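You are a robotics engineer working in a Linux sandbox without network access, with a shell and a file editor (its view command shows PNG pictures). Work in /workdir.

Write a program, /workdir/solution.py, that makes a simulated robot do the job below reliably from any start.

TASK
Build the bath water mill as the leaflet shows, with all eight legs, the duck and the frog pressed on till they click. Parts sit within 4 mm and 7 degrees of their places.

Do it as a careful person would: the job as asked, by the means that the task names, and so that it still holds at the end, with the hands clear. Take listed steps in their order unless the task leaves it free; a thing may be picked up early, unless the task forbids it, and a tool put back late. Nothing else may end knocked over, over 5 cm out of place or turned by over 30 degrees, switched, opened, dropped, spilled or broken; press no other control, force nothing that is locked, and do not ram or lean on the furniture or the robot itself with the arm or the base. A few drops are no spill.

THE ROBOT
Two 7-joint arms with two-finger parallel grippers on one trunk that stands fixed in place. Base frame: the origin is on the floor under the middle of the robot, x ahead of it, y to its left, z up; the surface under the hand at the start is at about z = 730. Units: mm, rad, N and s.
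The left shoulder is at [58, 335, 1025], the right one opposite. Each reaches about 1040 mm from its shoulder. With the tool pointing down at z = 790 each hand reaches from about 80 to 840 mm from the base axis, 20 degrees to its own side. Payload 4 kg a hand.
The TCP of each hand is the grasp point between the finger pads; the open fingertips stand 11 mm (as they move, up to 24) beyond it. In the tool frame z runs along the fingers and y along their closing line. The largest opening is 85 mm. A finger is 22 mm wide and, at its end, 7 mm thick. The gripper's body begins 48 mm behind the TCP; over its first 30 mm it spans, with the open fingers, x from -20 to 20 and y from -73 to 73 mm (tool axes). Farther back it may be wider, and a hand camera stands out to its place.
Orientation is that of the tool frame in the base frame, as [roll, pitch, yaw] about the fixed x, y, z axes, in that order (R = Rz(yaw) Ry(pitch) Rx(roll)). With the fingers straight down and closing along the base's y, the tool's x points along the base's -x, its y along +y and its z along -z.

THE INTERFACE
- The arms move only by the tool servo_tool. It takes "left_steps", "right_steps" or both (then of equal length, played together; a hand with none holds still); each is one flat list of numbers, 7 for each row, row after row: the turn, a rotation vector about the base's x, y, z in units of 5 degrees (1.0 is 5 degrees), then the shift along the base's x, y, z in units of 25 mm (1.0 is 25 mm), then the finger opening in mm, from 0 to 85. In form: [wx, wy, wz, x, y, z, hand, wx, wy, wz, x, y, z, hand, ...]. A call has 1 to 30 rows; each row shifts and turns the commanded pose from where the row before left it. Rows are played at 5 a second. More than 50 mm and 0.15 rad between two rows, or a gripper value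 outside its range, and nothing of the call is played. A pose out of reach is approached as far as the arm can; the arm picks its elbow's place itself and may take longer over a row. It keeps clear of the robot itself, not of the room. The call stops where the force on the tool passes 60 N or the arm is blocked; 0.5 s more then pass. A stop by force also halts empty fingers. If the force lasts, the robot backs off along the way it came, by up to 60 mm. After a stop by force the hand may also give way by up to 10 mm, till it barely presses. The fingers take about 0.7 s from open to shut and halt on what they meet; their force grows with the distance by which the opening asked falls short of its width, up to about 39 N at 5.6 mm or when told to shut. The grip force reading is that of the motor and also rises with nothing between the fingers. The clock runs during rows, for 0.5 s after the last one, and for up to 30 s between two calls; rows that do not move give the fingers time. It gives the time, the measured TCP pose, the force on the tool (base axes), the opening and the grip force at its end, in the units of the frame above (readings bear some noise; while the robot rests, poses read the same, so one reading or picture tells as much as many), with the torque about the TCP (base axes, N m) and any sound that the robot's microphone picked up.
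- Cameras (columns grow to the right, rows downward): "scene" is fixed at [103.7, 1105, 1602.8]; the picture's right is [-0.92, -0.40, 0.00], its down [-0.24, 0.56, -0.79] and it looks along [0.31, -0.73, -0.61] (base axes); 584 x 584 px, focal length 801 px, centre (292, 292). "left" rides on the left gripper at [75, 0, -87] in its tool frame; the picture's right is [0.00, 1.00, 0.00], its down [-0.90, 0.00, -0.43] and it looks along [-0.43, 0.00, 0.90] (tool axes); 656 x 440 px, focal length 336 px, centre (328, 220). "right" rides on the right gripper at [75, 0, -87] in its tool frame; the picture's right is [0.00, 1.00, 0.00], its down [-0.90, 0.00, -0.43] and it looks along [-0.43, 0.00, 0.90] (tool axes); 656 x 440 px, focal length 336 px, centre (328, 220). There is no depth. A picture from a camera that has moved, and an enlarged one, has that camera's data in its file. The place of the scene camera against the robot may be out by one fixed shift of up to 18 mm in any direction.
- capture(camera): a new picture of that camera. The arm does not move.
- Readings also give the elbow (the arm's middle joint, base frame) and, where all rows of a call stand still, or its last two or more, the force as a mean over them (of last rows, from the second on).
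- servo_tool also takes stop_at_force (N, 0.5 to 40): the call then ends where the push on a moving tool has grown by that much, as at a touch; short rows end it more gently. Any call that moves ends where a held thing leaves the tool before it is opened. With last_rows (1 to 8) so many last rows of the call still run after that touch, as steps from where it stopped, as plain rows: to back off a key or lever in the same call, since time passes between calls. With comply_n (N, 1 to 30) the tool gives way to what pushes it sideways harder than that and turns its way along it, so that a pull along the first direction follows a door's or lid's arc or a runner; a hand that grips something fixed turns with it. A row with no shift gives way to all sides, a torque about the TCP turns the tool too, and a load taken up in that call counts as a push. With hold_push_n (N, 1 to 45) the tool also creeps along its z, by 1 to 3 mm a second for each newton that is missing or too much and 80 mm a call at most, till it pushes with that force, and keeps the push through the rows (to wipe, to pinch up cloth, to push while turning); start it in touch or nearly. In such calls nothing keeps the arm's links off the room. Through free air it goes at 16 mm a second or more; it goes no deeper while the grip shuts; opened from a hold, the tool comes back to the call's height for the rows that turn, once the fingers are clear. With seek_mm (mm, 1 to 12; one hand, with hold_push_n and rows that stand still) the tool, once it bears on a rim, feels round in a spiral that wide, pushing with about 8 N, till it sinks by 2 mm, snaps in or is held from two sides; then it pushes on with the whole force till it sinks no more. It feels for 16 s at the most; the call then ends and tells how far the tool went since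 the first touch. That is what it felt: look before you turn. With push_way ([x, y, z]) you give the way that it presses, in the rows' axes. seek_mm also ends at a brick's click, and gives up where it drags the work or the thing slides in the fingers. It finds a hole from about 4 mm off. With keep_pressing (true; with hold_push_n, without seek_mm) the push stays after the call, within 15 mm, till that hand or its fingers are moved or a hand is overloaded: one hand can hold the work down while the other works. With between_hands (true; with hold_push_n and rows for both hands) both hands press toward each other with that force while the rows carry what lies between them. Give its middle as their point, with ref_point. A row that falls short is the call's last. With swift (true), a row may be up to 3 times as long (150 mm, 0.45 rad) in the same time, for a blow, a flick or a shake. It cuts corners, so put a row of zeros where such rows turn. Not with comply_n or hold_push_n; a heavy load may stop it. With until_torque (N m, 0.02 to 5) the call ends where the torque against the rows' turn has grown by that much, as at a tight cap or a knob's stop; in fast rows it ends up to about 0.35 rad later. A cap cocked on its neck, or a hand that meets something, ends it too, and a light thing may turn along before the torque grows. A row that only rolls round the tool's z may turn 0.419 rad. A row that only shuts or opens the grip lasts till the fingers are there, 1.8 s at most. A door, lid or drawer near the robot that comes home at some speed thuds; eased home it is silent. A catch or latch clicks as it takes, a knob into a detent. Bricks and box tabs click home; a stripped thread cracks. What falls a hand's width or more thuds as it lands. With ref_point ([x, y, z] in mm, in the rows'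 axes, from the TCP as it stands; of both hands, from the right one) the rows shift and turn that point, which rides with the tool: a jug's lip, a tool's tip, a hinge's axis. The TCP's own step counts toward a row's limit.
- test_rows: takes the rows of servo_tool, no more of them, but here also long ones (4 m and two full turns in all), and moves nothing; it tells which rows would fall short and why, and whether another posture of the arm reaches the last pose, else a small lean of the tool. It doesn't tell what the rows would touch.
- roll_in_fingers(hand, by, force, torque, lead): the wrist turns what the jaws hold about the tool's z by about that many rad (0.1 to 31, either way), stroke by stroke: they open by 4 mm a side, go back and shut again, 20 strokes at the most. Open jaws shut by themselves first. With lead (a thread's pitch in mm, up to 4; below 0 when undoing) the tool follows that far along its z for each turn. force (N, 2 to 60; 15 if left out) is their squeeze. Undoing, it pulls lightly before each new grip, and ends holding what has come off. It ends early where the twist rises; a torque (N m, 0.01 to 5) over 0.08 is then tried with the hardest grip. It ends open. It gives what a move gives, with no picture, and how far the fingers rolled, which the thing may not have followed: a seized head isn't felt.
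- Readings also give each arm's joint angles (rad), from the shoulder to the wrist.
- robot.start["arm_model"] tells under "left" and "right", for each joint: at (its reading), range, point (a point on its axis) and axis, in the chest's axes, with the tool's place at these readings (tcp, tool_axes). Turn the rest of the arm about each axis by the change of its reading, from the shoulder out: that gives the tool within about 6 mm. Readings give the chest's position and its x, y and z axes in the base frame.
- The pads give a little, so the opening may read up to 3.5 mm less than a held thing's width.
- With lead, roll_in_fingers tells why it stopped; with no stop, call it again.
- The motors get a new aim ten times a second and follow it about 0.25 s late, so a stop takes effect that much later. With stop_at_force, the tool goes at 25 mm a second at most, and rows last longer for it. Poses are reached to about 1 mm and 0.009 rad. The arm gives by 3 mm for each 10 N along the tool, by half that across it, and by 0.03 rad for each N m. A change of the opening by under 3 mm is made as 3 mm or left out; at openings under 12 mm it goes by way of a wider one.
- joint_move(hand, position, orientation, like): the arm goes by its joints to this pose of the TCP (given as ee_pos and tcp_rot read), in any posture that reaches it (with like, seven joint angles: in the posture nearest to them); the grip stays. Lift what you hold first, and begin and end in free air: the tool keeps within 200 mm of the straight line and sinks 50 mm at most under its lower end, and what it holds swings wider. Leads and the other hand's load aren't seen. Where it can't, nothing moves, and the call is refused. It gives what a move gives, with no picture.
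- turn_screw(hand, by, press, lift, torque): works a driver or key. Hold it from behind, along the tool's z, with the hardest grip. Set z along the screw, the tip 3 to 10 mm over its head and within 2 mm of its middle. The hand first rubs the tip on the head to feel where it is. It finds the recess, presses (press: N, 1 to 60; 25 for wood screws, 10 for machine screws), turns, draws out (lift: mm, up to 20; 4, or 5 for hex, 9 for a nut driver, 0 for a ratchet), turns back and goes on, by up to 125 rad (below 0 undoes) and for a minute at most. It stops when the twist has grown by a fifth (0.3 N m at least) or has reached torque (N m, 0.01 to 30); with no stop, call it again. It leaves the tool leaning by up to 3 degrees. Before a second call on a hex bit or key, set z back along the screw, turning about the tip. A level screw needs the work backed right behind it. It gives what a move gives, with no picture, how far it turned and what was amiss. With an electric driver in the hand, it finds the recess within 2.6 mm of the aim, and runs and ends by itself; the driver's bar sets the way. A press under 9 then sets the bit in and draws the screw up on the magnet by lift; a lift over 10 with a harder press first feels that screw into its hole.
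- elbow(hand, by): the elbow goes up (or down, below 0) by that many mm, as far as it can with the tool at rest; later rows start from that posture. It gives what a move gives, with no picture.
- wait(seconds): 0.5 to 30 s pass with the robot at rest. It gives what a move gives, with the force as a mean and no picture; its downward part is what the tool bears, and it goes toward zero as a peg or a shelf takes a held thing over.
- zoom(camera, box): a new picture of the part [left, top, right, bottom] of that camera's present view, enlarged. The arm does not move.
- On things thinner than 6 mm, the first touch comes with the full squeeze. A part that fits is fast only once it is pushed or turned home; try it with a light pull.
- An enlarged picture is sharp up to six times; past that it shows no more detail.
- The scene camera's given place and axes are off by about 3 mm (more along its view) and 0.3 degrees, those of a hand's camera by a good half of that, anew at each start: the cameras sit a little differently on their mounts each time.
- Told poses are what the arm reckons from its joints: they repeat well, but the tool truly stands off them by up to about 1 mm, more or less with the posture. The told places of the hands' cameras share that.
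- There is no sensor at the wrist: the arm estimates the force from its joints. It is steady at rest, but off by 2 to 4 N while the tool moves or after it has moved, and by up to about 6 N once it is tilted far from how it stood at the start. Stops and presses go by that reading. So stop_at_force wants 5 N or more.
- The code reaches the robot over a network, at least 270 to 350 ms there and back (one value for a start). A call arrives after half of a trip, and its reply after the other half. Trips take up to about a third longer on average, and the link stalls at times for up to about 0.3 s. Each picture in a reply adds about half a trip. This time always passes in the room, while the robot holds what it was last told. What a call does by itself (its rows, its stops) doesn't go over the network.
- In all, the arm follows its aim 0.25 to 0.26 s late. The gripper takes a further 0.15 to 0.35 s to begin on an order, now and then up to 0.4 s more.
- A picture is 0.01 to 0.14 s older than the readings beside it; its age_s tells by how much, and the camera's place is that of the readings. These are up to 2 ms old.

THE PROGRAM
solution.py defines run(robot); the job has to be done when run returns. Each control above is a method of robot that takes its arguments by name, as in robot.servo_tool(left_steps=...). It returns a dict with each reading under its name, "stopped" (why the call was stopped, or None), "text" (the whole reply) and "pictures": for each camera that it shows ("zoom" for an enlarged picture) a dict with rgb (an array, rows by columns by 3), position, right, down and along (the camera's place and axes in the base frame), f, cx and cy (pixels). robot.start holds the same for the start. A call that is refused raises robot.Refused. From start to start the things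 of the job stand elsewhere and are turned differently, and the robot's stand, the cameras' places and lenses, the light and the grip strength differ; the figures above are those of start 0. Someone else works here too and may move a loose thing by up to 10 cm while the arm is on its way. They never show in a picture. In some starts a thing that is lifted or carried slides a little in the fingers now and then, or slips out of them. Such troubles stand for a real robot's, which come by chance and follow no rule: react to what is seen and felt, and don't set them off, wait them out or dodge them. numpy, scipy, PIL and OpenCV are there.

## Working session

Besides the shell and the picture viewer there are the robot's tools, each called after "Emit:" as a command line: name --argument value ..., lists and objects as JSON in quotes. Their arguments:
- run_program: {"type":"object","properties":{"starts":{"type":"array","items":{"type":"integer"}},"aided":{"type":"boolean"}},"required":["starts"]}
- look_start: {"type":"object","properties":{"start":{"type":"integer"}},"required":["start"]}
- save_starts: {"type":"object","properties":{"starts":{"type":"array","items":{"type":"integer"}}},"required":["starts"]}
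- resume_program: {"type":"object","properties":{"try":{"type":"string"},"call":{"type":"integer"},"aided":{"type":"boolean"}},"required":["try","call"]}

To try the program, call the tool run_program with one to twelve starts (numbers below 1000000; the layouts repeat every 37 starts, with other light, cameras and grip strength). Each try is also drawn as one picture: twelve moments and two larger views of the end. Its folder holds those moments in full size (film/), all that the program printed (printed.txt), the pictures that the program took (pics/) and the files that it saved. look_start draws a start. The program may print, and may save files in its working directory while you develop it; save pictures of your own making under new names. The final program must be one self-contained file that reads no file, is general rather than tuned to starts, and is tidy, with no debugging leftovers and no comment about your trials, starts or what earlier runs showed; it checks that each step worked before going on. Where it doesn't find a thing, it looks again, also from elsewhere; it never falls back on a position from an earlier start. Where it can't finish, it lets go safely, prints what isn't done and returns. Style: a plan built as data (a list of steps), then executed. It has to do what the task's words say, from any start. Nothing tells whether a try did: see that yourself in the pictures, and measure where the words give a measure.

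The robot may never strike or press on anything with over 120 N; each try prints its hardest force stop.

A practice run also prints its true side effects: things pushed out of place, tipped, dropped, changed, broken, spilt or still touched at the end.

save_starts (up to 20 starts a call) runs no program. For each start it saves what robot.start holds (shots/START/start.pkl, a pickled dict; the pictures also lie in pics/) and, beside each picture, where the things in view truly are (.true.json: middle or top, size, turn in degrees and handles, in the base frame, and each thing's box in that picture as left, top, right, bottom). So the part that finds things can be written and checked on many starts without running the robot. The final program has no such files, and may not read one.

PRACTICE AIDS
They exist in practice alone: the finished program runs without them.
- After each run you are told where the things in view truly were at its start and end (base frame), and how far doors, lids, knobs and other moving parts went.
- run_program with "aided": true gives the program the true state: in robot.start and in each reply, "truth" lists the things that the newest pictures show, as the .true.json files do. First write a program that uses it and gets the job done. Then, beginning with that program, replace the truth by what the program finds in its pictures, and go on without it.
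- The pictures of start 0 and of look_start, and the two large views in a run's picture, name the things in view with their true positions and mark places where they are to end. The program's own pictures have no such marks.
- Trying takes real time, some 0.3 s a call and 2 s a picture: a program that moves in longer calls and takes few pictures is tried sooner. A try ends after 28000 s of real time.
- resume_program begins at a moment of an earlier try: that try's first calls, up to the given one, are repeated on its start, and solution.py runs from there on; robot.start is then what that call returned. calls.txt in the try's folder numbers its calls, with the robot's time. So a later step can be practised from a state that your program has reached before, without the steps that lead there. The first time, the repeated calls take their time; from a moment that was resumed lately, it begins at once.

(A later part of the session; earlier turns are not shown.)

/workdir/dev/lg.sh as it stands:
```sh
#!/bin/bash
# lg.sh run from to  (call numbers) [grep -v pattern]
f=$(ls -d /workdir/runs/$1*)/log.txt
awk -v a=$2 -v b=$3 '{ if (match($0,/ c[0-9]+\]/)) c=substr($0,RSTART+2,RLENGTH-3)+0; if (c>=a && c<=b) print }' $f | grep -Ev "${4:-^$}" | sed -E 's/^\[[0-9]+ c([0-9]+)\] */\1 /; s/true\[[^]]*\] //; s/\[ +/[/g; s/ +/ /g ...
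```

```bash
cd /workdir; for s in 0 1 2 3; do echo == $s; grep -E "DONE|^Step|^Stopped|END|Trace" runs/012_start$s/log.txt | sed -E 's/ +/ /g; s/ cpu.*//' | cut -c1-120; done
```

```text
== 0
[141 c70] DONE red leg local [-96.1 55.6 15.3] err [1.7 0.8]
Step 2: the red leg is not home.
Step 2: the mill is not where it was.
Step 2: the left hand fell short.
Step 2: the left hand fell short.
Step 2: the left hand fell short.
Stopped: the red leg would not go on.
[389 c188] END real 256
== 1
[156 c74] DONE red leg local [-96.1 -15.7 15.8] err [1.3 0.7]
[244 c124] DONE red leg local [-95.5 56. 16. ] err [0.7 0.8]
[314 c165] DONE red leg local [ 94.9 -16.4 15.6] err [1. 0.3]
[452 c238] DONE red leg local [94.7 56. 16.3] err [0.4 0.6]
[536 c288] DONE beam local [ -0.4 -16.2 66.7] err [0.6 1.1]
[599 c323] DONE beam local [ 0.3 56.2 66.9] err [0.7 0.6]
[664 c361] DONE orange wheel local [-42.9 20.2 80.2] err [2.3 0.4]
[720 c399] DONE pink wheel local [42.8 20.5 81.8] err [1.1 0. ]
[799 c446] DONE green leg local [-95.1 -17.5 89.2] err [1.5 3.3]
[884 c494] DONE green leg local [-95.1 55.3 89.3] err [0.7 1. ]
[955 c533] DONE green leg local [ 94.9 -15.9 89.8] err [0.3 0.4]
[1026 c571] DONE green leg local [94.5 55.8 89.5] err [0.6 0.7]
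[1088 c611] DONE deck local [ -0.1 20. 140.1] err [0.8 0.3]
[1152 c650] DONE hopper local [-59. 20.5 130.4] err [1.3 1.9]
[1206 c686] DONE hopper local [ 57.5 19.4 129.9] err [1.4 0.9]
Step 8: no free way for the right hand.
[1372 c764] DONE frog local [-50.6 -51.7 15.9] err [0.9 2.3]
[1442 c815] DONE duck local [ -0.7 20.3 165.6] err [1.9 0.9]
[1449 c818] END real 797
== 2
[155 c77] DONE red leg local [ 94.4 -16.8 15.9] err [1.2 1.1]
[218 c118] DONE red leg local [94.5 53.9 16. ] err [2.2 2.4]
[343 c185] DONE red leg local [-95.4 -17.3 16.1] err [1.4 0.9]
[457 c256] DONE red leg local [-94.8 55.7 16. ] err [0.6 0.1]
Step 3: the beam is not home.
Step 3: the beam is not home.
[652 c383] DONE beam local [ -0. -15.6 66.8] err [0.6 0.8]
[734 c431] DONE beam local [-0. 56.2 66.8] err [0.5 0.1]
[815 c476] DONE orange wheel local [-42.8 20.6 81.1] err [1.6 0.6]
[871 c513] DONE pink wheel local [42.2 20.9 81.4] err [1.3 0.3]
[939 c551] DONE green leg local [ 95.1 -16.1 89.2] err [0.3 1. ]
Step 5: the left hand fell short.
[1136 c657] DONE green leg local [95.5 55.6 89.8] err [0.7 0.2]
[1220 c701] DONE green leg local [-95. -16.4 89.4] err [0.4 0.2]
[1293 c742] DONE green leg local [-94.3 55.8 89.6] err [0.8 0.4]
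[1365 c785] DONE deck local [ 0.3 20.3 140.2] err [1. 0.4]
[1431 c824] DONE hopper local [ 57.4 19.2 130.4] err [1.2 0.6]
[1506 c866] DONE hopper local [-57.3 19.3 130.3] err [1.3 0.8]
[1653 c940] DONE frog local [-50.2 -51.9 15.5] err [1.1 3. ]
Stopped: the duck would not go on.
[1890 c1092] END real 999
== 3
[155 c78] DONE red leg local [94.8 56.2 16.1] err [0.5 0.9]
[302 c154] DONE red leg local [-93. 57.1 15. ] err [2.7 3. ]
[389 c202] DONE red leg local [ 95.8 -15.9 15.6] err [1.2 1. ]
Step 2: the left hand fell short.
[615 c324] DONE red leg local [-94.5 -16.3 15.5] err [1.2 0.9]
[684 c371] DONE beam local [ 0.8 56.1 67.4] err [1.4 1.3]
[744 c406] DONE beam local [ 0.3 -15.8 66.4] err [0.4 0.6]
[809 c441] DONE orange wheel local [-42. 20.6 81.8] err [0.8 0.2]
[878 c482] DONE pink wheel local [43.6 19.4 81.5] err [1.9 0.2]
[965 c532] DONE green leg local [95.3 56.4 89.6] err [0.5 0.4]
[1038 c574] DONE green leg local [-95.5 55.8 89.7] err [0.6 0.3]
[1101 c613] DONE green leg local [ 95.6 -16.1 89.6] err [0.6 0.1]
[1169 c650] DONE green leg local [-94. -15.9 89.6] err [1. 0.9]
[1246 c702] DONE deck local [ -0.6 20.5 140. ] err [1. 0.4]
[1308 c741] DONE hopper local [ 59.3 20.1 131.1] err [1.3 1.3]
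[1380 c780] DONE hopper local [-57.3 19.4 130.2] err [1.3 0.6]
[1459 c820] DONE frog local [-50.6 -52.6 15.9] err [1. 2.2]
[1585 c887] DONE duck local [ -0.6 20.1 165.3] err [1.6 0.5]
[1600 c890] END real 861
```

```bash
cd /workdir; cat src/20_shapes.py | sed -n 1,175p
```

```text
# ---------------------------------------------------------------- shapes

OTHER, WOOD, TAN, RED, PINK, ORANGE, YELLOW, GREEN, TEAL, BLUE, WHITE, DARK, RUST = range(13)
Solid = namedtuple('Solid', 'colour corners planes')


def lathe(profile, at=(0, 0, 0), stretch=(1, 1, 1), sides=32):
    """Corners of a convex solid of revolution about z, from (radius, height) pairs."""
    a = np.arange(sides) * 2 * np.pi / sides
    rings = [np.stack([r * np.cos(a), r * np.sin(a), np.full(sides, z)], 1) for r, z in profile]
    return np.concatenate(rings) * stretch + at


def rod(r, z0, z1, x=0, y=0, sides=32):
    return lathe([(r, z0), (r, z1)], (x, y, 0), sides=sides)


def ball(radii, at):
    a = np.radians(np.arange(-81, 82, 18))
    return lathe(zip(np.cos(a), np.sin(a)), at, radii, 16)


def stud(z, x=0, y=0):
    return lathe([(5, -1), (5, 9.4), (3.2, 11.5)], (x, y, z), sides=16)


def solid(colour, corners):
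    return Solid(colour, corners, np.unique(ConvexHull(corners).equations.round(5), axis=0))


def beyond(planes, points):
    """How far points lie outside a convex solid (below 0: inside)."""
    return (points @ planes[:, :3].T + planes[:, 3]).max(-1)


def moved(part, t):
    normals = part.planes[:, :3] @ t[:3, :3].T
    return Solid(part.colour, apply(t, part.corners), np.c_[normals, part.planes[:, 3] - normals @ t[:3, 3]])


def skin(part, spacing):
    """Points all over a convex solid's surface."""
    low, high = part.corners.min(0), part.corners.max(0)
    points = grid(*(np.linspace(a, b, int((b - a) / spacing) + 2) for a, b in zip(low, high)))
    points = points[np.abs(beyond(part.planes, points) - 0.15 * spacing) < 0.6 * spacing]
    for _ in range(3):
        gaps = points @ part.planes[:, :3].T + part.planes[:, 3]
        points = points - part.planes[gaps.argmax(1), :3] * gaps.max(1)[:, None]
    return points


class Shape:
    """Convex solids and round holes. A solid of colour -c hides things like one of c but has no outline."""

    def __init__(self, solids, holes=()):
        self.solids = [s if isinstance(s, Solid) else solid(*s) for s in solids]
        self.holes = list(holes)
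        self.corners = np.concatenate([s.corners for s in self.solids])
        self.colour = self.solids[0].colour
        self.middle = (self.corners.min(0) + self.corners.max(0)) / 2
        self.reach = np.linalg.norm(self.corners - self.middle, axis=1).max()

    def beyond(self, points, where=np.eye(4)):
        return np.min([beyond(moved(s, where).planes, points) for s in self.solids], 0)

    def skin(self):
        return np.concatenate([skin(s, 6) for s in self.solids])


def joined(members):
    """One shape from (shape, pose) pairs."""
    return Shape([moved(s, t) for shape, t in members for s in shape.solids],
                 [(c, apply(t, top), apply(t, bottom)) for shape, t in members for c, top, bottom in shape.holes])


BASE_TOP, LEG_LENGTH, BEAM_HEIGHT, DECK_THICKNESS, PEDESTAL, HOPPER_STEM, AXLE_SEAT = 16.5, 49.8, 23.2, 6.8, 24.5, 15, 16
SPAN, BEAM_GAP, NOTCH, HOPPER_HOLE, CENTRE_LINE = 95, 36, 42, 58, 20
CORNERS = [(x, y) for x in (-SPAN, SPAN) for y in (-BEAM_GAP, BEAM_GAP)]
FROG_STUD, LETTERING = (-50, -52), grid(np.arange(0, 81, 2), np.arange(-60, -49, 2), [BASE_TOP])


def base_shape():
    slab = np.concatenate([ball((5.6,) * 3, at) for at in grid((-114.4, 114.4), (-69.4, 69.4), (7.6, 10.8))])
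    studs = [stud(BASE_TOP, x, y + CENTRE_LINE) for x, y in CORNERS] + [stud(BASE_TOP, *FROG_STUD)]
    return Shape([(TEAL, c) for c in [slab] + studs])


def leg_shape(colour):
    return Shape([(colour, rod(10.5, 0, LEG_LENGTH)), (colour, stud(LEG_LENGTH))])


def beam_shape():
    solids = [grid((-SPAN, SPAN), (-9, 9), (0, 12)), grid((6 - NOTCH, NOTCH - 6), (-9, 9), (0, 23))]
    for side in (-1, 1):
        solids += [grid((side * (NOTCH + 6), side * SPAN), (-9, 9), (0, 23)),
                   rod(11, 0, BEAM_HEIGHT, side * SPAN), stud(BEAM_HEIGHT, side * SPAN)]
    return Shape([(YELLOW, c) for c in solids])


def wheel_shape(colour):
    solids = [(colour, rod(36, 15.4, 18)), (colour, rod(36, -18, -15.4)), (-colour, rod(35.2, -17, 17)),
              (colour, lathe([(6.5, -25.3), (8, -23.8), (8, 23.8), (6.5, 25.3)], sides=16)),
              (colour, lathe([(3.3, -50), (4, -49.3), (4, 49.3), (3.3, 50)], sides=16))]
    return Shape([(c, corners @ turn(EX, 90)) for c, corners in solids])


def deck_shape():
    holes = [(6, x, y) for x, y in CORNERS] + [(8.75, x, 0) for x in (-HOPPER_HOLE, HOPPER_HOLE)]
    return Shape([(WHITE, grid((-110, 110), (-49, 49), (0, DECK_THICKNESS))), (WHITE, rod(12, 1, PEDESTAL)),
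                  (WHITE, stud(PEDESTAL))],
                 [(WHITE, *(lathe([(r, z)], (x, y, 0)) for z in (DECK_THICKNESS, 0))) for r, x, y in holes])


def hopper_shape():
    return Shape([(BLUE, lathe([(11.5, HOPPER_STEM), (27, 40), (27, 52)], sides=40)),
                  (BLUE, lathe([(6, 0), (7.5, 1.8), (7.5, HOPPER_STEM + 1)], sides=20))])


def frog_shape():
    solids = [(GREEN, lathe([(14.3, 12.35), (17.07, 18.5), (16.07, 27.55), (9.05, 35)])), (GREEN, rod(15.8, 0, 11.8))]
    for y in (-7.03, 7.03):
        white = lathe([(3.6, 0), (3.1, 1.2), (2, 2.2)], sides=16)[:, (2, 0, 1)] + (10.05, y, 35.2)
        solids += [(GREEN, ball((5.36,) * 3, (6.05, y, 35.06))), (WHITE, white)]
    return Shape(solids)


def duck_shape():
    body = lathe([(10.6, 11.65), (15.8, 17.6), (16.25, 24.6), (8.1, 34.1)], stretch=(1.31, 1, 1), sides=16)
    return Shape([(YELLOW, body), (YELLOW, rod(14, 0, 11.2)), (YELLOW, ball((10.23,) * 3, (10.5, 0, 40.2))),
                  (YELLOW, ball((6.05, 5.2, 5.2), (-20.6, 0, 30.3))), (ORANGE, ball((6, 5, 2.8), (21, 0, 38.5)))])


def leg_board_shape():
    pegs = [rod(4.6, 7, 14, x, y, 12) for x in (-84, -28, 28, 84) for y in (-99, -44)]
    return Shape([(TAN, grid((-123, 123), (-128, 128), (0, 8)))] + [(-TAN, c) for c in pegs])


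def wheel_board_shape():
    rests = [rod(13, 7, 26, x, -120, 16) for x in (-92, -2)]
    rests += [grid((x - 3, x + 3), (-15, 45), (7, 16)) for x in (-110, -64, 0, 44)]
    return Shape([(TAN, grid((-134.5, 134.5), (-160, 160), (0, 8)))] + [(-TAN, c) for c in rests])


def leaflet_shape():
    sheet = [(x + d, y, z) for x, z in ((0, 1), (163, 261)) for y in (-196, 196) for d in (0, 3)]
    behind = [(x, side * y, z) for x, y, z in ((4, 195, 1), (167, 195, 261), (400, 380, 0)) for side in (-1, 1)]
    return Shape([(WHITE, np.array(sheet, float)), (-DARK, np.array(behind, float))])


def tip(opening):
    """How far the fingertips stand beyond the TCP."""
    return np.sqrt(57.15 ** 2 - (opening / 2 - 5) ** 2) - 32.1


def pad_corners(y, z):
    arc = np.radians(np.arange(0, 91, 22.5))
    profile = [(6.1 + 4.8 * np.cos(a), 4.8 * np.sin(a) - 4.8) for a in arc] + [(10.9, -37.5)]
    return np.array([(side * x, b, z + c) for side in (-1, 1) for x, c in profile for b in y])


@functools.lru_cache(None)
def gripper(width, gap=0):
    """The hand in the tool frame as (solid, coarseness), with each finger gap mm off a thing of that width."""
    y, z = width / 2 + gap, tip(width)
    link = [(y + 4, z - 37.5), (y + 31, z - 39), (y + 31, z - 50), (68, -72), (68, -88), (10, -88), (10, -60)]
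    finger = [(pad_corners((y, y + 7), z), 1), (grid((-7.5, 7.5), (y + 7, y + 13.5), (z - 39, z - 6.5)), 1),
              (np.array([(x, b, c) for x in (-19.5, 19.5) for b, c in link]), 2)]
    body = [(np.r_[grid((-20, 20), (-20, 20), [-48]), grid((-20, 20), (-42, 42), [-75])], 2),
            (lathe([(22, -78), (37.5, -90), (42, -140)], sides=12), 3), (grid((-54, -30), (-16, 16), (-127, -83)), 3),
            (np.r_[grid((69, 93), (-13, 13), (-111, -85)), grid((45, 80), (-13, 13), [-135])], 3),
            (grid((30, 80), (-45, 45), (-165, -135)), 4), (lathe([(48, -135), (55, -250), (68, -340)], sides=12), 6)]
    return [(solid(DARK, c * (1, side, 1)), k) for c, k in finger for side in (-1, 1)] + [(solid(DARK, c), k) for c, k in body]
```

```bash
cd /workdir; dev/lg.sh 012_start0 70 150 "watch"
```

```text
70 check 0.94/197 mv=[-0.2 0.1 -0.2] rot=[0.1 -0.8 -1.4] d=[0.7 0.8 -0.8] tilt=0 yaw=-173.0
70 DONE red leg local [-96.1 55.6 15.3] err [1.7 0.8] cpu 20 real 99
76 inspect-refine red leg 0.97/246 mv=[-0.7 -0.3 -0.4] turn=5 z=[0.31, -0.95, 0.06] d=[-0.2 0.2 -0.8] tilt=87 yaw=-152.0
76 MOVE red leg: left red leg at [570.8 521.2 741.2] cost 1.9 w21 gap 7.0 tilt 22 lean 65 tip [0.7 -6.3 27 ] rest None
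80 pick_up 0.95/116 mv=[-0.2 -0.1 0 ] rot=[0 0 0.3] d=[-0.4 0.1 -0.8] tilt=87 yaw=-152.0
86 shut 20.9 F [1 -1.7 -0.5]
89 measure 0.65/118 mv=[-0.1 -0.1 0.5] rot=[0.7 0.3 0.3] d=[-0.8 0 -0.1] tilt=87 yaw=-153.0
95 measure 0.60/163 mv=[0.3 0.4 0.3] rot=[0.5 -0.7 -0 ] d=[-0.1 0.3 -0.3] tilt=0 yaw=-4.0
98 measure 0.53/170 mv=[0 0 0.1] rot=[-0.1 1.2 0 ] d=[-0.2 0.7 -0.6] tilt=1 yaw=-4.0
101 measure 0.60/154 mv=[-0.6 -0.1 -0.8] rot=[0 0.1 -0 ] d=[-0 0.6 -0.4] tilt=1 yaw=-4.0
104 measure 0.54/165 mv=[0.4 -0 0.2] rot=[-0.1 -0.1 -0 ] d=[-0.2 0.7 -1.4] tilt=1 yaw=-4.0
106 ! left servo_tool None heard: snap [657.8 148.3 781.9] [-6.7 3.2 21.8]
106 press 22 {} clicked=True at [657.8 148.3 781.9] F [-6.7 3.2 21.8]
106 let go at [657.8 148.3 781.9] F [-6.7 3.2 21.8] part [-95.3 -16 15.9]
114 check 0.52/144 mv=[0.1 1.6 0.6] rot=[5.9 -0.4 0.3] d=[-0.5 2 -0.7] tilt=0 yaw=-4.0
Step 2: the red leg is not home.
122 inspect-refine red leg 0.78/190 mv=[-0.5 -1.9 -0.1] turn=7 z=[0.01, 0.0, 1.0] d=[-1 0.1 -0.8] tilt=0 yaw=-4.0
122 MOVE red leg: left red leg at [673 152.1 776.2] cost 0.0 w21 gap 7.0 tilt 1 lean 0 tip [0 0 26] rest None
126 pick_up 0.61/94 mv=[-0.1 -0.4 -0 ] rot=[-2 -0.1 0.1] d=[-1.1 -0.3 -0.9] tilt=0 yaw=-4.0
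132 shut 21.2 F [-0.1 -0.9 2.3]
135 measure 0.45/80 mv=[1.1 0 1.7] rot=[-0.2 -1.6 0.1] d=[-0.2 0 1.3] tilt=15 yaw=-5.0
135 measureSLID 0.74/109 mv=[-1.7 -0.3 -3 ] rot=[0.4 -17.6 0.8] d=[-3 -0.3 -3.3] tilt=15 yaw=-5.0
Step 2: the mill is not where it was.
```

View /workdir/runs/012_start1/film.png

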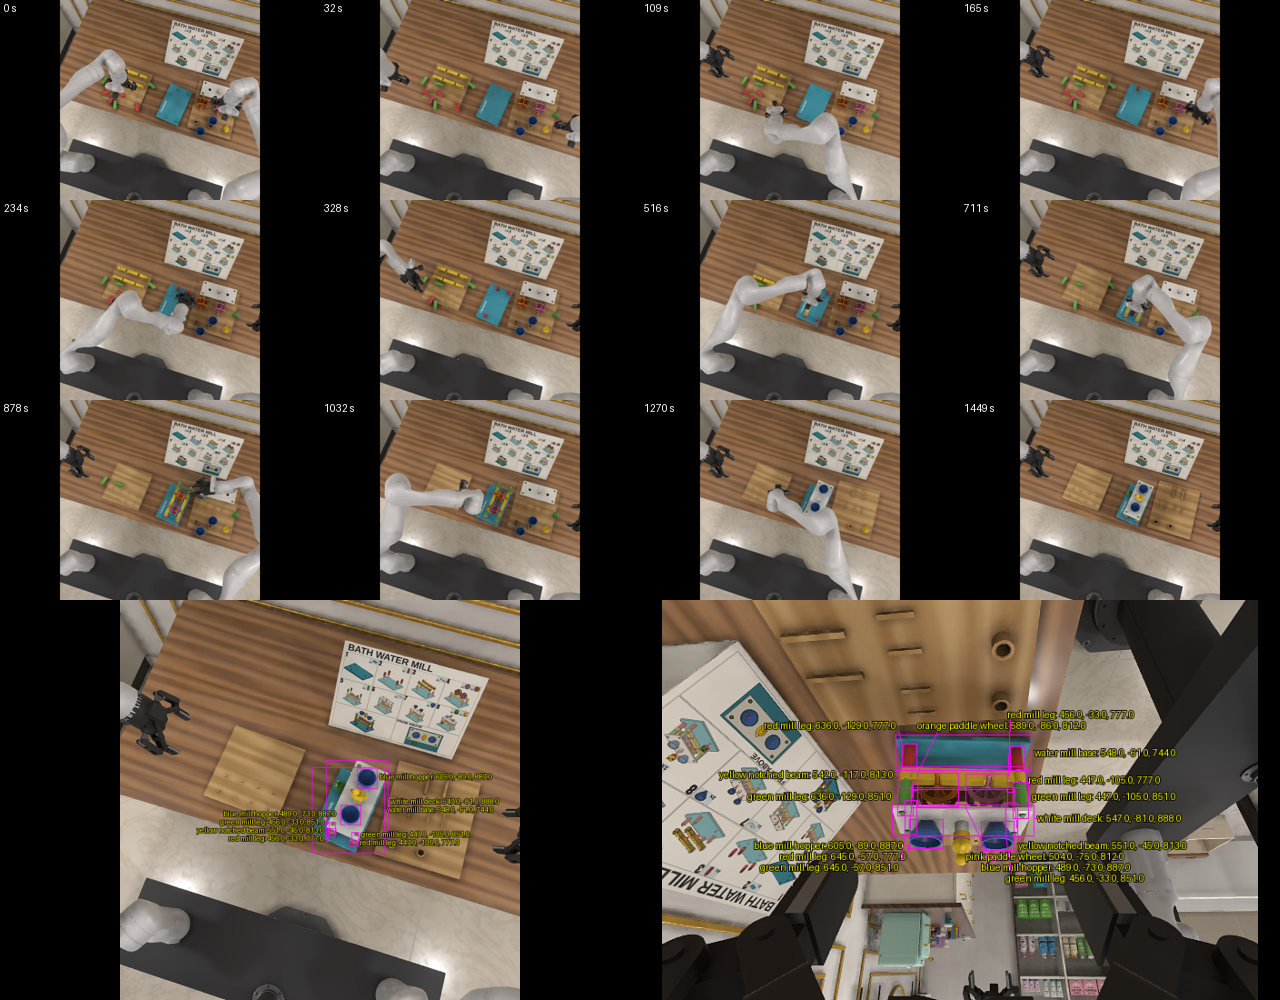

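```bash
cd /workdir; cat dev/show.py; python dev/show.py 012_start0 114:check 104:measure; cat src/30_vision.py | sed -n 1,243p
```

```text
import sys,glob,cv2,numpy as np
d=sys.argv[1]; d=glob.glob(f'/workdir/runs/{d}*')[0]
fs=[f for a in sys.argv[2:] for f in sorted(glob.glob(f'{d}/f{int(a.split(":")[0]):04d}_{a.split(":")[1] if ":" in a else ""}*.jpg'))]
ims=[]
for f in fs:
    im=cv2.imread(f)
    for i in range(0,im.shape[1],656):
        p=im[:,i:i+656].copy(); cv2.putText(p,f.split('/')[-1][1:-4],(5,20),0,.6,(255,255,255),2); ims.append(p)
c=3 if len(ims) not in(1,2,4) else 2; c=min(c,len(ims))
while len(ims)%c: ims.append(ims[0]*0)
S=np.vstack([np.hstack(ims[i:i+c]) for i in range(0,len(ims),c)])
if c==3: S=cv2.resize(S,None,fx=.8,fy=.8,interpolation=cv2.INTER_AREA)
cv2.imwrite('/workdir/tmp/a.png',S)
# ---------------------------------------------------------------- pictures

WOOD_RGB = np.array([132.0, 98.0, 69.0])
HUES = {  # colour: hue from, hue to, least saturation
    WOOD: (12, 31, 0.25), TAN: (31, 42, 0.33), RED: (-4, 12, 0.4), PINK: (-50, -4, 0.2), ORANGE: (13, 31, 0.67),
    YELLOW: (41.5, 62, 0.52), GREEN: (68, 145, 0.25), TEAL: (168, 203, 0.25), BLUE: (207, 250, 0.28), RUST: (12, 20, 0.58)}
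PAINTS = (RED, PINK, ORANGE, YELLOW, GREEN, TEAL, BLUE, RUST)
PASSES_FOR = np.eye(13, dtype=bool)  # rust is red that mirrors the wood, or orange in the shade
PASSES_FOR[RUST, [RED, ORANGE]] = True
MOUNT = pose((75, 0, -87.3), np.array([[0, 1, 0], [-0.9026, 0, -0.4304], [-0.4304, 0, 0.9026]]).T)
Silhouette = namedtuple('Silhouette', 'colour corners normals offsets box faces')
Fit = namedtuple('Fit', 'pose share count drifts doubts', defaults=((), ()))


def wood_gain(pictures):
    """Channel gains that give the table top its usual colour."""
    rgb = np.concatenate([cv2.blur(p['rgb'], (5, 5))[::4, ::4].reshape(-1, 3) for p in pictures]).astype('f4')
    h, s, v = cv2.cvtColor(rgb[None] / 255, cv2.COLOR_RGB2HSV)[0].T
    wood = (h > 10) & (h < 48) & (s > 0.25) & (s < 0.67) & (v > 0.15)
    if wood.sum() < 200:
        return np.ones(3)
    return WOOD_RGB / rgb[wood & (h < np.percentile(h[wood], 70))].mean(0)


def camera_of(picture):
    return pose(picture['position'], np.array([picture[k] for k in ('right', 'down', 'along')], float).T)


class View:
    """One picture with its camera, and a colour class for each pixel. DARK means hidden, as by a finger."""

    def __init__(self, picture, camera, gain, dark=0.5):
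        self.camera, self.f, self.centre = camera, picture['f'], np.array([picture['cx'], picture['cy']]) - 0.5
        self.rgb = cv2.GaussianBlur(picture['rgb'].astype('f4') * gain.astype('f4'), (0, 0), 0.7)
        self.size = np.array(self.rgb.shape[1::-1])
        h, s, v = cv2.split(cv2.cvtColor(self.rgb / 255, cv2.COLOR_RGB2HSV))
        h = (h + 90) % 360 - 90
        label = np.zeros(h.shape, 'u1')
        for colour, (low, high, least) in HUES.items():
            label[(h >= low) & (h < high) & (s > least)] = colour
        label[(s < 0.24) & (v > 0.5)] = WHITE
        grey = ((s < 0.3) & (v < dark) & ~np.isin(label, PAINTS)) | (v < 0.06)
        label[cv2.morphologyEx(grey.astype('u1'), cv2.MORPH_OPEN, np.ones((5, 5), 'u1')) > 0] = DARK
        self.label = np.pad(label, 1, constant_values=DARK)
        self.known, self.hands, self.doubt = {}, [], None

    def shift(self, by):
        self.camera, self.known = shifted(self.camera, by), {}

    def pixels(self, local):
        return local[..., :2] * (self.f / np.maximum(local[..., 2:], 1e-3)) + self.centre

    def classes(self, uv):
        i = np.clip(uv + 1.5, 0, self.size + 1).astype(int)
        return self.label[i[..., 1], i[..., 0]]

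    def at(self, points):
        return self.classes(self.pixels(apply(inverse(self.camera), points)))

    def covers(self, things):
        """The silhouettes of the hands and of these things, which may hide others."""
        keys = [(id(t.shape), t.pose.tobytes()) for t in things]
        for key, thing in zip(keys, things):
                self.known[key] = silhouettes(thing.shape.solids, thing.pose, self)
        return self.hands + [s for key in keys for s in self.known[key]]


def before_camera(local, near=15.0):
    """Cuts a convex solid at the camera's near plane."""
    front = local[:, 2] > near
    if front.all() or not front.any():
        return local[front]
    a, b = local[front][:, None], local[~front][None]
    cut = a + (b - a) * (a[..., 2:] - near) / (a[..., 2:] - b[..., 2:])
    return np.concatenate([local[front], cut.reshape(-1, 3)])


def silhouette(view, colour, local, faces=None):
    """A convex solid's outline: its corners (camera frame) and the outward normals and offsets of its sides."""
    uv = view.pixels(local)
    order = cv2.convexHull(uv.astype('f4'), returnPoints=False)[:, 0]
    side = uv[np.roll(order, -1)] - uv[order]
    normals = unit(side[:, ::-1] * (1, -1))
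    return Silhouette(colour, local[order], normals, np.sum(normals * uv[order], 1), (uv.min(0), uv.max(0)), faces)


def silhouettes(solids, where, view):
    to_camera, found = inverse(view.camera) @ where, []
    for part in solids:
        part = moved(part, to_camera)
        local = before_camera(part.corners)
        if len(local) > 2:
            found.append(silhouette(view, part.colour, local, part.planes[part.planes[:, 3] > 0]))
    return [s for s in found if (s.box[1] > 0).all() and (s.box[0] < view.size).all()]


def along(outer, spacing):
    """Evenly spaced points on a silhouette, with its normals there."""
    side = np.roll(outer.corners, -1, 0) - outer.corners
    length = np.linalg.norm(side, axis=1) + 1e-9
    ends = np.cumsum(length)
    at = np.arange(spacing / 2, ends[-1], spacing)
    i = np.searchsorted(ends, at)
    return outer.corners[i] + side[i] * (1 - (ends[i] - at) / length[i])[:, None], outer.normals[i]


def uncovered(view, local, normal, colours, covers, alike=True):
    """Which outline points are neither behind a cover nor (with alike) against one of their own colour."""
    uv = view.pixels(local) + 2 * normal
    keep = np.all((uv > 5) & (uv < view.size - 6), 1)
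    keep &= (view.classes(uv + normal) != DARK) | ((colours == WHITE) & (view.classes(uv - 5 * normal) != DARK))
    if not covers:
        return keep
    boxes = np.array([c.box for c in covers])
    near = np.all((uv > boxes[:, :1] - 2) & (uv < boxes[:, 1:] + 2), -1)
    for k in np.flatnonzero((near & keep).any(1)):
        cover, test = covers[k], np.flatnonzero(near[k] & keep)
        outside = (uv[test] @ cover.normals.T - cover.offsets).max(1, initial=-1)
        same = (colours[test] == abs(cover.colour)) & alike
        keep[test[same & (outside < 0)]] = False
        test = test[~same & (outside < 1)]
        if len(test):
            keep[test] = (local[test] @ cover.faces[:, :3].T + cover.faces[:, 3]).max(1, initial=-9) > -0.3
    return keep


def outline(shape, where, view, covers=()):
    """The visible points of a shape's outline: camera-frame points, outward normals in the picture, colours."""
    spacing = np.clip(shape.reach / 22, 1.2, 3.0)
    own = silhouettes(shape.solids, where, view)
    found = [(*along(s, spacing), s.colour) for s in own if s.colour > 0]
    if not found:
        return np.zeros((0, 3)), np.zeros((0, 2)), np.zeros(0, int)
    local, normal = np.concatenate([f[0] for f in found]), np.concatenate([f[1] for f in found])
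    colours = np.concatenate([np.full(len(f[0]), f[2]) for f in found])
    covers = own + list(covers)
    keep = uncovered(view, local, normal, colours, covers)
    pieces = [(local[keep], normal[keep], colours[keep])]
    to_camera = inverse(view.camera) @ where
    for colour, top, bottom in shape.holes:
        top, bottom = apply(to_camera, top), apply(to_camera, bottom)
        if min(top[:, 2].min(), bottom[:, 2].min()) > 15:
            rim, out = along(silhouette(view, colour, top), spacing / 2)
            far = silhouette(view, colour, bottom)
            colours = np.full(len(rim), colour)
            keep = ((view.pixels(rim) - 2 * out) @ far.normals.T - far.offsets).max(1) < -2
            keep &= uncovered(view, rim, -out, colours, covers, alike=False)
            pieces.append((rim[keep], -out[keep], colours[keep]))
    return [np.concatenate(column) for column in zip(*pieces)]


def find_edges(view, uv, normal, colours, reach):
    """How many pixels outward the colour's edge lies from each point (NaN: none within reach)."""
    t = np.arange(-reach - 3, reach + 4)
    seen = view.classes(uv[:, None] + t[:, None] * normal[:, None])
    inside = np.cumsum(PASSES_FOR[seen, colours[:, None]], 1)
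    inside = np.pad(inside, ((0, 0), (1, 0)))
    step = (2 * inside[:, 3:-3] - inside[:, :-6] - inside[:, 6:]) / 3
    at = t[2:-3] + 0.5
    best = np.argmax(np.where(step > 0.6, step - 0.6 * np.abs(at) / reach, -9), 1)
    rows = np.arange(len(uv))
    valid = (step[rows, best] > 0.6) & ((seen[rows, best + 5] != DARK) | (colours == WHITE))
    fine = at[best][:, None] + np.arange(-3, 3.1, 0.5)
    spots = (uv[:, None] + fine[..., None] * normal[:, None]).astype('f4')
    rgb = cv2.remap(view.rgb, spots[..., 0], spots[..., 1], cv2.INTER_LINEAR, borderMode=cv2.BORDER_REPLICATE)
    way = unit(rgb[:, :2].mean(1) - rgb[:, -2:].mean(1))
    slope = np.maximum(np.sum((rgb[:, :-2] - rgb[:, 2:]) * way[:, None], -1), 0)
    slope = np.maximum(slope - 0.35 * slope.max(1, keepdims=True), 0) + 1e-6
    return np.where(valid, np.sum(slope * fine[:, 1:-1], 1) / slope.sum(1), np.nan)


def edge_terms(shape, where, view, covers, reach_mm):
    """The outline's misses in mm, their derivatives by a turn and a shift, pixel sizes, and its point count."""
    local, normal, colours = outline(shape, where, view, covers)
    if len(local) == 0:
        return np.zeros(0), np.zeros((0, 6)), np.zeros(0), 0
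    scale = local[:, 2] / view.f
    reach = int(np.clip(reach_mm / np.median(scale), 2.5, 70))
    miss = find_edges(view, view.pixels(local), normal, colours, reach) * scale
    ok = ~np.isnan(miss)
    local, normal = local[ok], normal[ok]
    way = np.c_[normal, -np.sum(normal * local[:, :2], 1) / local[:, 2]] @ view.camera[:3, :3].T
    arm = apply(view.camera, local) - point(where, shape.middle)
    return miss[ok], np.c_[np.cross(arm, way), way], scale[ok], len(ok)


COARSE, FINE = (9, 6, 4, 2.5, 1.5, 1, 0.8), (3, 2, 1.2, 0.8)
FREE = (30, 30, 30, 30, 30, 30)
FLAT = (0.1, 0.1, 20, 30, 30, 0.3)


def fit(shape, start, views, others=(), spread=FREE, reaches=COARSE, prior=None, axes=np.eye(3), slack=0.8, depth=0.012):
    """Moves a shape until its outline lies on its colours' edges; tells which share of the outline then does.

    spread: how far (degrees about, mm along the axes) it is expected to be from the prior pose.
    slack, depth: how far each view may be out, in mm (unless it has a doubt of its own) and along its sight, as a
    share of the distance. These drifts are estimated along with the pose; doubts are their covariances.
    """
    where, prior, axes = start, start if prior is None else prior, np.kron(np.eye(2), axes)
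    stiff = axes @ np.diag(1 / (np.array(spread) * np.repeat([np.pi / 180, 1], 3)) ** 2) @ axes.T
    covers = [v.covers(others) for v in views]
    sights = [depth * (point(start, shape.middle) - v.camera[:3, 3]) for v in views]
    firm = [np.linalg.inv((mm ** 2 * np.eye(3) if v.doubt is None else v.doubt) + np.outer(s, s))
            for v, s, mm in zip(views, sights, np.broadcast_to(slack, len(views)))]
    drifts = np.zeros((len(views), 3))
    for reach in reaches:
        terms = [edge_terms(shape, shifted(where, d), v, c, reach) for v, c, d in zip(views, covers, drifts)]
        terms = [(miss + slope[:, 3:] @ d, slope, scale, n) for (miss, slope, scale, n), d in zip(terms, drifts)]
        off = np.r_[log_rot(prior[:3, :3] @ where[:3, :3].T), point(prior, shape.middle) - point(where, shape.middle)]
        move = np.zeros(6)
        for band in (1.0, 0.25, 0.1):
            lhs, rhs, parts = stiff, stiff @ off, []
            for (miss, slope, scale, _), drift, hold in zip(terms, drifts, firm):
                rest = miss - slope @ move - slope[:, 3:] @ drift
                noise = 0.5 * scale + 0.06
                weight = 1 / (1 + (rest / np.maximum(band * reach, noise)) ** 2) ** 2
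                weight /= 4 * noise ** 2 + (0.4 * max(reach - 1.5, 0)) ** 2
                h, g = slope.T @ (slope * weight[:, None]), slope.T @ (weight * miss)
                give = np.linalg.inv(h[3:, 3:] + hold)
                lhs, rhs = lhs + h - h[:, 3:] @ give @ h[3:], rhs + g - h[:, 3:] @ give @ g[3:]
                parts.append((give, h, g))
            move = np.linalg.solve(lhs, rhs)
            drifts = [give @ (g[3:] - h[3:] @ move) for give, h, g in parts]
        where = shifted(turned(where, exp_rot(move[:3]), point(where, shape.middle)), move[3:])
    hits = sum(np.sum(np.abs(miss - slope @ move - slope[:, 3:] @ d) < np.maximum(0.6, 0.9 * scale))
               for (miss, slope, scale, _), d in zip(terms, drifts))
    count = sum(t[3] for t in terms)
    return Fit(where, hits / (count + 5), count, drifts, [give for give, _, _ in parts])


def camera_mount(picture):
    """Where a hand camera truly sits in the tool frame, from how it sees its own open finger pads."""
    solids = []
    for side in (-1, 1):
        solids += [(DARK, pad_corners((side * 42.5, side * 49), 10.7) + (0.3, 0, 0)),
                   (-DARK, grid((-10, 10), (side * 46.5, side * 57.5), (-45, 6))),
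                   (-DARK, grid((-20, 20), (side * 38.5, side * 57.5), (-45, -24)))]
    found = fit(Shape(solids), pose(), [View(picture, MOUNT, wood_gain([picture]), dark=0.58)],
                spread=(0.01, 0.01, 0.01, 3, 3, 3), reaches=(5, 3, 2, 1, 0.8, 0.8), slack=0.01, depth=0)
    return shifted(MOUNT, -found.pose[:3, 3])
```

View /workdir/tmp/a.png

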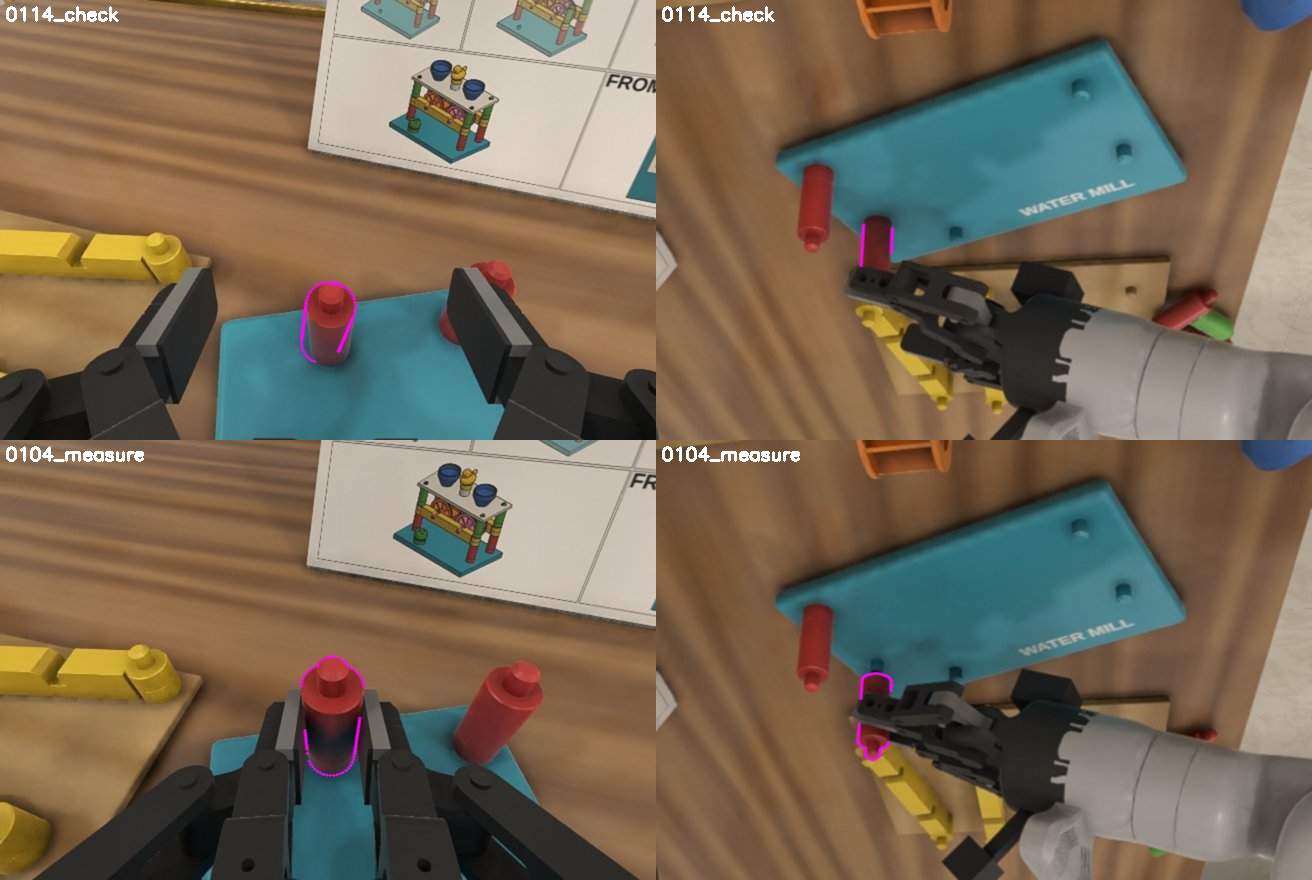

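```bash
cd /workdir; dev/lg.sh 012_start2 256 383 "watch"; echo ....; dev/lg.sh 012_start2 551 657 "watch"
```

```text
256 check 0.83/187 mv=[-0.3 0.1 0.2] rot=[0.8 -0.5 0.2] d=[1.4 0.2 -0.8] tilt=0 yaw=42.0
256 DONE red leg local [-94.8 55.7 16 ] err [0.6 0.1] cpu 49 real 283
262 inspect-refine beam 0.63/487 mv=[-0.2 0.9 -0.7] turn=1 z=[-0.02, -0.0, 1.0] d=[0.4 0.7 1.1] tilt=0 yaw=92.0
262 inspect-refine green leg 0.90/237 mv=[0.8 -1.9 0.7] turn=1 z=[0.85, -0.53, -0.01] d=[0.8 0.9 -0.9] tilt=90 yaw=58.0
262 inspect-refine green leg 0.90/181 mv=[0.7 0.4 0.4] turn=7 z=[0.38, -0.93, 0.02] d=[0.5 0.9 -0.1] tilt=90 yaw=22.0
262 inspect-refine beam 0.86/355 mv=[-0.3 0.8 -0.4] turn=0 z=[-0.02, -0.0, 1.0] d=[0.5 0.9 1 ] tilt=0 yaw=-83.0
262 MOVE beam: left beam at [627.5 340.9 756 ] cost 0.3 w18 gap 7.0 tilt 1 lean 0 tip [0 0 4] rest None
265 pick_up 0.60/226 mv=[5.7 0.2 -0 ] rot=[-0.2 2 -0.3] 
271 shut 18.0 F [0.8 0.7 1.1]
274 measure 0.44/102 mv=[0.8 -1.1 -0.2] rot=[0.3 0.2 0 ] 
278 measure 0.45/334 mv=[-0.4 0.5 0.6] rot=[0 -0 0.1] 
281 measure 0.46/341 mv=[-0.2 0.2 -0.2] rot=[-0 0 -0.1] 
284 measure 0.46/339 mv=[0.2 0.1 0.3] rot=[-0 -0 -0] 
287 measure 0.46/342 mv=[-0.2 -0.2 -0.8] rot=[-0 0.1 0.1] 
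290 measure 0.45/338 mv=[0.1 -0 0.6] rot=[0 -0.1 -0.1] 
293 measure 0.44/339 mv=[0 0.3 -0 ] rot=[-0 0.2 0 ] 
295 ! left servo_tool touch row 9 [599.8 26.7 835.3] [0.4 1 1.8]
296 press 10 {} clicked=False at [599.7 26.4 828.3] F [-0.5 2.9 6.8]
297 ! left servo_tool stopped in row 9 (left hand): it sank and bears again, or is held from the left tool went since the first touch: [0.2, 0.6, -25.9] [600 27.4 802.2] 
297 press 10 {'seek_mm': 2.5} clicked=False at [600 27.4 802.2] F [-2.4 2 -0.9]
297 let go at [600 27.4 802.2] F [-2.4 2 -0.9] part [2.2 -16 43.9]
305 check 0.18/497 mv=[1 -2.7 2.4] rot=[1.2 -5 0.4] 
Step 3: the beam is not home.
313 inspect-refine beam 0.56/424 mv=[-1.4 -0.4 -4.6] turn=16 z=[-0.35, -0.16, 0.92] 
313 MOVE beam: left beam at [598.9 24.3 788.9] cost 1.3 w18 gap 7.0 tilt 23 lean 0 tip [0 0 4] rest None
317 pick_up 0.66/203 mv=[-0.9 0.6 0 ] rot=[2.1 0.3 0.7] 
323 shut 18.0 F [0.2 1.4 -0.2]
326 measure 0.39/107 mv=[-1.3 -0.3 -0 ] rot=[0 0.3 -0.2] 
331 measure 0.45/329 mv=[0.7 -0.1 0.7] rot=[0.2 -0.2 0.1] 
334 measure 0.46/324 mv=[-0.8 -0.3 0.4] rot=[-0 0.1 0.1] 
335 ! left servo_tool touch row 10 [596.6 27.2 831.7] [0.1 1.4 -0.2]
336 press 10 {} clicked=False at [596.8 26.7 823.7] F [1.7 1.4 5.7]
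336 let go at [596.8 26.7 823.7] F [1.7 1.4 5.7] part [-0.5 -16.7 67.6]
344 check 0.25/490 mv=[-2.2 -1.3 1 ] rot=[1.3 2.8 -0.7] 
Step 3: the beam is not home.
351 inspect-refine beam 0.66/427 mv=[-3.9 0.3 -22.5] turn=18 z=[0.36, 0.0, 0.93] d=[19.4 2.4 -6.8] tilt=21 yaw=6.0
351 MOVE beam: left beam at [591.4 25.4 793.2] cost 0.4 w18 gap 7.0 tilt 9 lean 12 tip [-1.7 0 4.2] rest None
354 pick_up 0.66/208 mv=[-0.3 0.3 0.1] rot=[2.9 0 -1.1] d=[19.2 2.7 -6.8] tilt=21 yaw=6.0
360 shut 18.0 F [0.9 2.8 1.9]
363 measure 0.47/114 mv=[-0.5 -0.5 0.2] rot=[0 0.1 0 ] d=[19 1.7 -6.8] tilt=22 yaw=6.0
363 measureSLID 0.84/111 mv=[-19.4 -2.6 7.8] rot=[0.2 -0.2 -0 ] d=[0.1 -0.4 0.7] tilt=22 yaw=6.0
368 measure 0.87/351 mv=[0.9 0.4 0.1] rot=[0.4 0.6 0.1] d=[0.1 -0 -0.4] tilt=1 yaw=6.0
371 measure 0.83/350 mv=[-0.2 0.4 0.2] rot=[-0.1 0.1 -0.1] d=[0.2 0.3 0.5] tilt=0 yaw=6.0
374 measure 0.84/347 mv=[0.4 -0.6 -0.4] rot=[-0 -0 -0] d=[0.3 0.4 0.4] tilt=0 yaw=7.0
375 let go at [614.5 29.6 825.3] F [-0.3 0.5 0.3] part [0.3 -16 67.2]
383 check 0.82/475 mv=[-0.4 0.3 -0.4] rot=[0.6 0.2 -0 ] d=[0.4 0.5 -0.1] tilt=0 yaw=7.0
383 DONE beam local [-0 -15.6 66.8] err [0.6 0.8] cpu 56 real 387
....
551 check 0.85/153 mv=[0 -0.1 -1.1] rot=[-0.8 2.2 -0.6] d=[-0.1 0.1 -0.4] tilt=0 yaw=-169.0
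551 DONE green leg local [95.1 -16.1 89.2] err [0.3 1 ] cpu 66 real 541
561 inspect-refine green leg 0.93/252 mv=[-2.4 2.5 -0.9] turn=5 z=[-0.32, -0.95, -0.01] d=[-1.1 2.5 -0.8] tilt=91 yaw=-22.0
561 MOVE green leg: left green leg at [463.9 406.5 747.2] cost 2.5 w21 gap 7.0 tilt 46 lean 45 tip [1 0.2 28.9] rest None
569 pick_up 0.94/115 mv=[1.6 -0.6 0 ] rot=[0.3 -0.1 -0.4] d=[0.5 1.9 -0.7] tilt=91 yaw=-22.0
575 shut 20.5 F [0.1 2 0.7]
578 measure 0.57/79 mv=[0.4 -0.6 0.3] rot=[-0.3 0.1 -0.5] d=[1.7 1.8 -0.4] tilt=90 yaw=-20.0
584 measure 0.79/175 mv=[-0.5 -0.5 3 ] rot=[-5.1 0.7 -0 ] d=[0.2 -1.4 0.1] tilt=0 yaw=84.0
587 measure 0.70/181 mv=[-0.1 0.4 -1 ] rot=[0.4 -0.1 -0 ] d=[0.3 -0.7 -0.1] tilt=5 yaw=84.0
590 measure 0.74/177 mv=[0.2 -0.5 0.2] rot=[-0.4 0.2 0 ] d=[0.5 -1 0.1] tilt=4 yaw=84.0
591 ! left servo_tool touch row 8 [683.3 125.4 876.1] [-0.4 -2.2 -1.2]
592 press 10 {} clicked=False at [683.5 125.1 875.9] F [-2.1 -1.3 10.4]
593 ! left servo_tool None the left tool went since the first touch: [2.4, 0.7, 0.1] [686.1 125.6 876 ] [-2 0.1 6.1]
593 press 10 {'seek_mm': 2.5} clicked=False at [686.1 125.6 876 ] F [-2 0.1 6.1]
Step 5: the left hand fell short.
599 measure 0.34/104 mv=[1.2 0.6 -3.2] rot=[2.6 -3.5 0 ] d=[0.4 -0 -3.6] tilt=5 yaw=32.0
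599 measureSLID 0.76/104 mv=[0.2 -0.4 -4.7] rot=[-0.2 -0.8 -0 ] d=[-0.5 -1 -5.1] tilt=5 yaw=32.0
602 let go at [461.9 191.2 777.3] F [0.2 0.3 -2.5] part [-129.3 152.6 -2.2]
614 inspect-refine green leg 0.98/236 mv=[3.3 3.3 1.3] turn=2 z=[-0.0, -0.0, 1.0] d=[0.9 0.8 -0.3] tilt=0 yaw=31.0
614 MOVE green leg: left green leg at [453.9 183.8 759.7] cost 0.3 w21 gap 7.0 tilt 15 lean 15 tip [2.1 0.3 26.3] rest None
617 pick_up 0.95/112 mv=[-0.6 -0.8 -0 ] rot=[-0.2 -0.1 -0.1] d=[0.3 0.1 -0.3] tilt=0 yaw=31.0
623 shut 20.8 F [-1.2 0.9 -0.9]
626 measure 0.81/102 mv=[-0.1 -0.7 -0.4] rot=[-0 0.3 -0 ] d=[0.3 -1.1 -0.7] tilt=0 yaw=32.0
631 measure 0.79/171 mv=[-0.3 -0.5 1.8] rot=[0.6 -0.8 -0 ] d=[0.7 0.2 0.5] tilt=0 yaw=-170.0
634 measure 0.79/170 mv=[-0.1 -0.1 -0.3] rot=[0.1 -0 0 ] d=[0.4 0.6 0.2] tilt=1 yaw=-170.0
637 measure 0.80/167 mv=[-0.3 -0 0.3] rot=[0.1 -0.2 0 ] d=[0.4 0.5 0.7] tilt=1 yaw=-170.0
640 measure 0.79/165 mv=[0.3 0.3 -0.2] rot=[-0.1 0.3 0 ] d=[0.4 0.3 -0.6] tilt=1 yaw=-170.0
643 measure 0.80/169 mv=[-0.1 -0.1 0 ] rot=[0 -0.1 -0 ] d=[0.3 0.4 0.8] tilt=1 yaw=-170.0
646 measure 0.81/167 mv=[-0.1 -0.2 -0.2] rot=[-0.1 0.1 -0 ] d=[0.4 0.5 0.4] tilt=1 yaw=-170.0
649 ! left servo_tool None heard: snap [681.1 107.5 869.8] [-5.3 3.5 22.6]
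649 press 22 {} clicked=True at [681.1 107.5 869.8] F [-5.3 3.5 22.6]
649 let go at [681.1 107.5 869.8] F [-5.3 3.5 22.6] part [95.7 55.4 90.1]
657 check 0.96/208 mv=[0.5 0.2 -0.1] rot=[0 0.4 -1.2] d=[0.6 0.4 -0.3] tilt=0 yaw=-170.0
657 DONE green leg local [95.5 55.6 89.8] err [0.7 0.2] cpu 74 real 661
```

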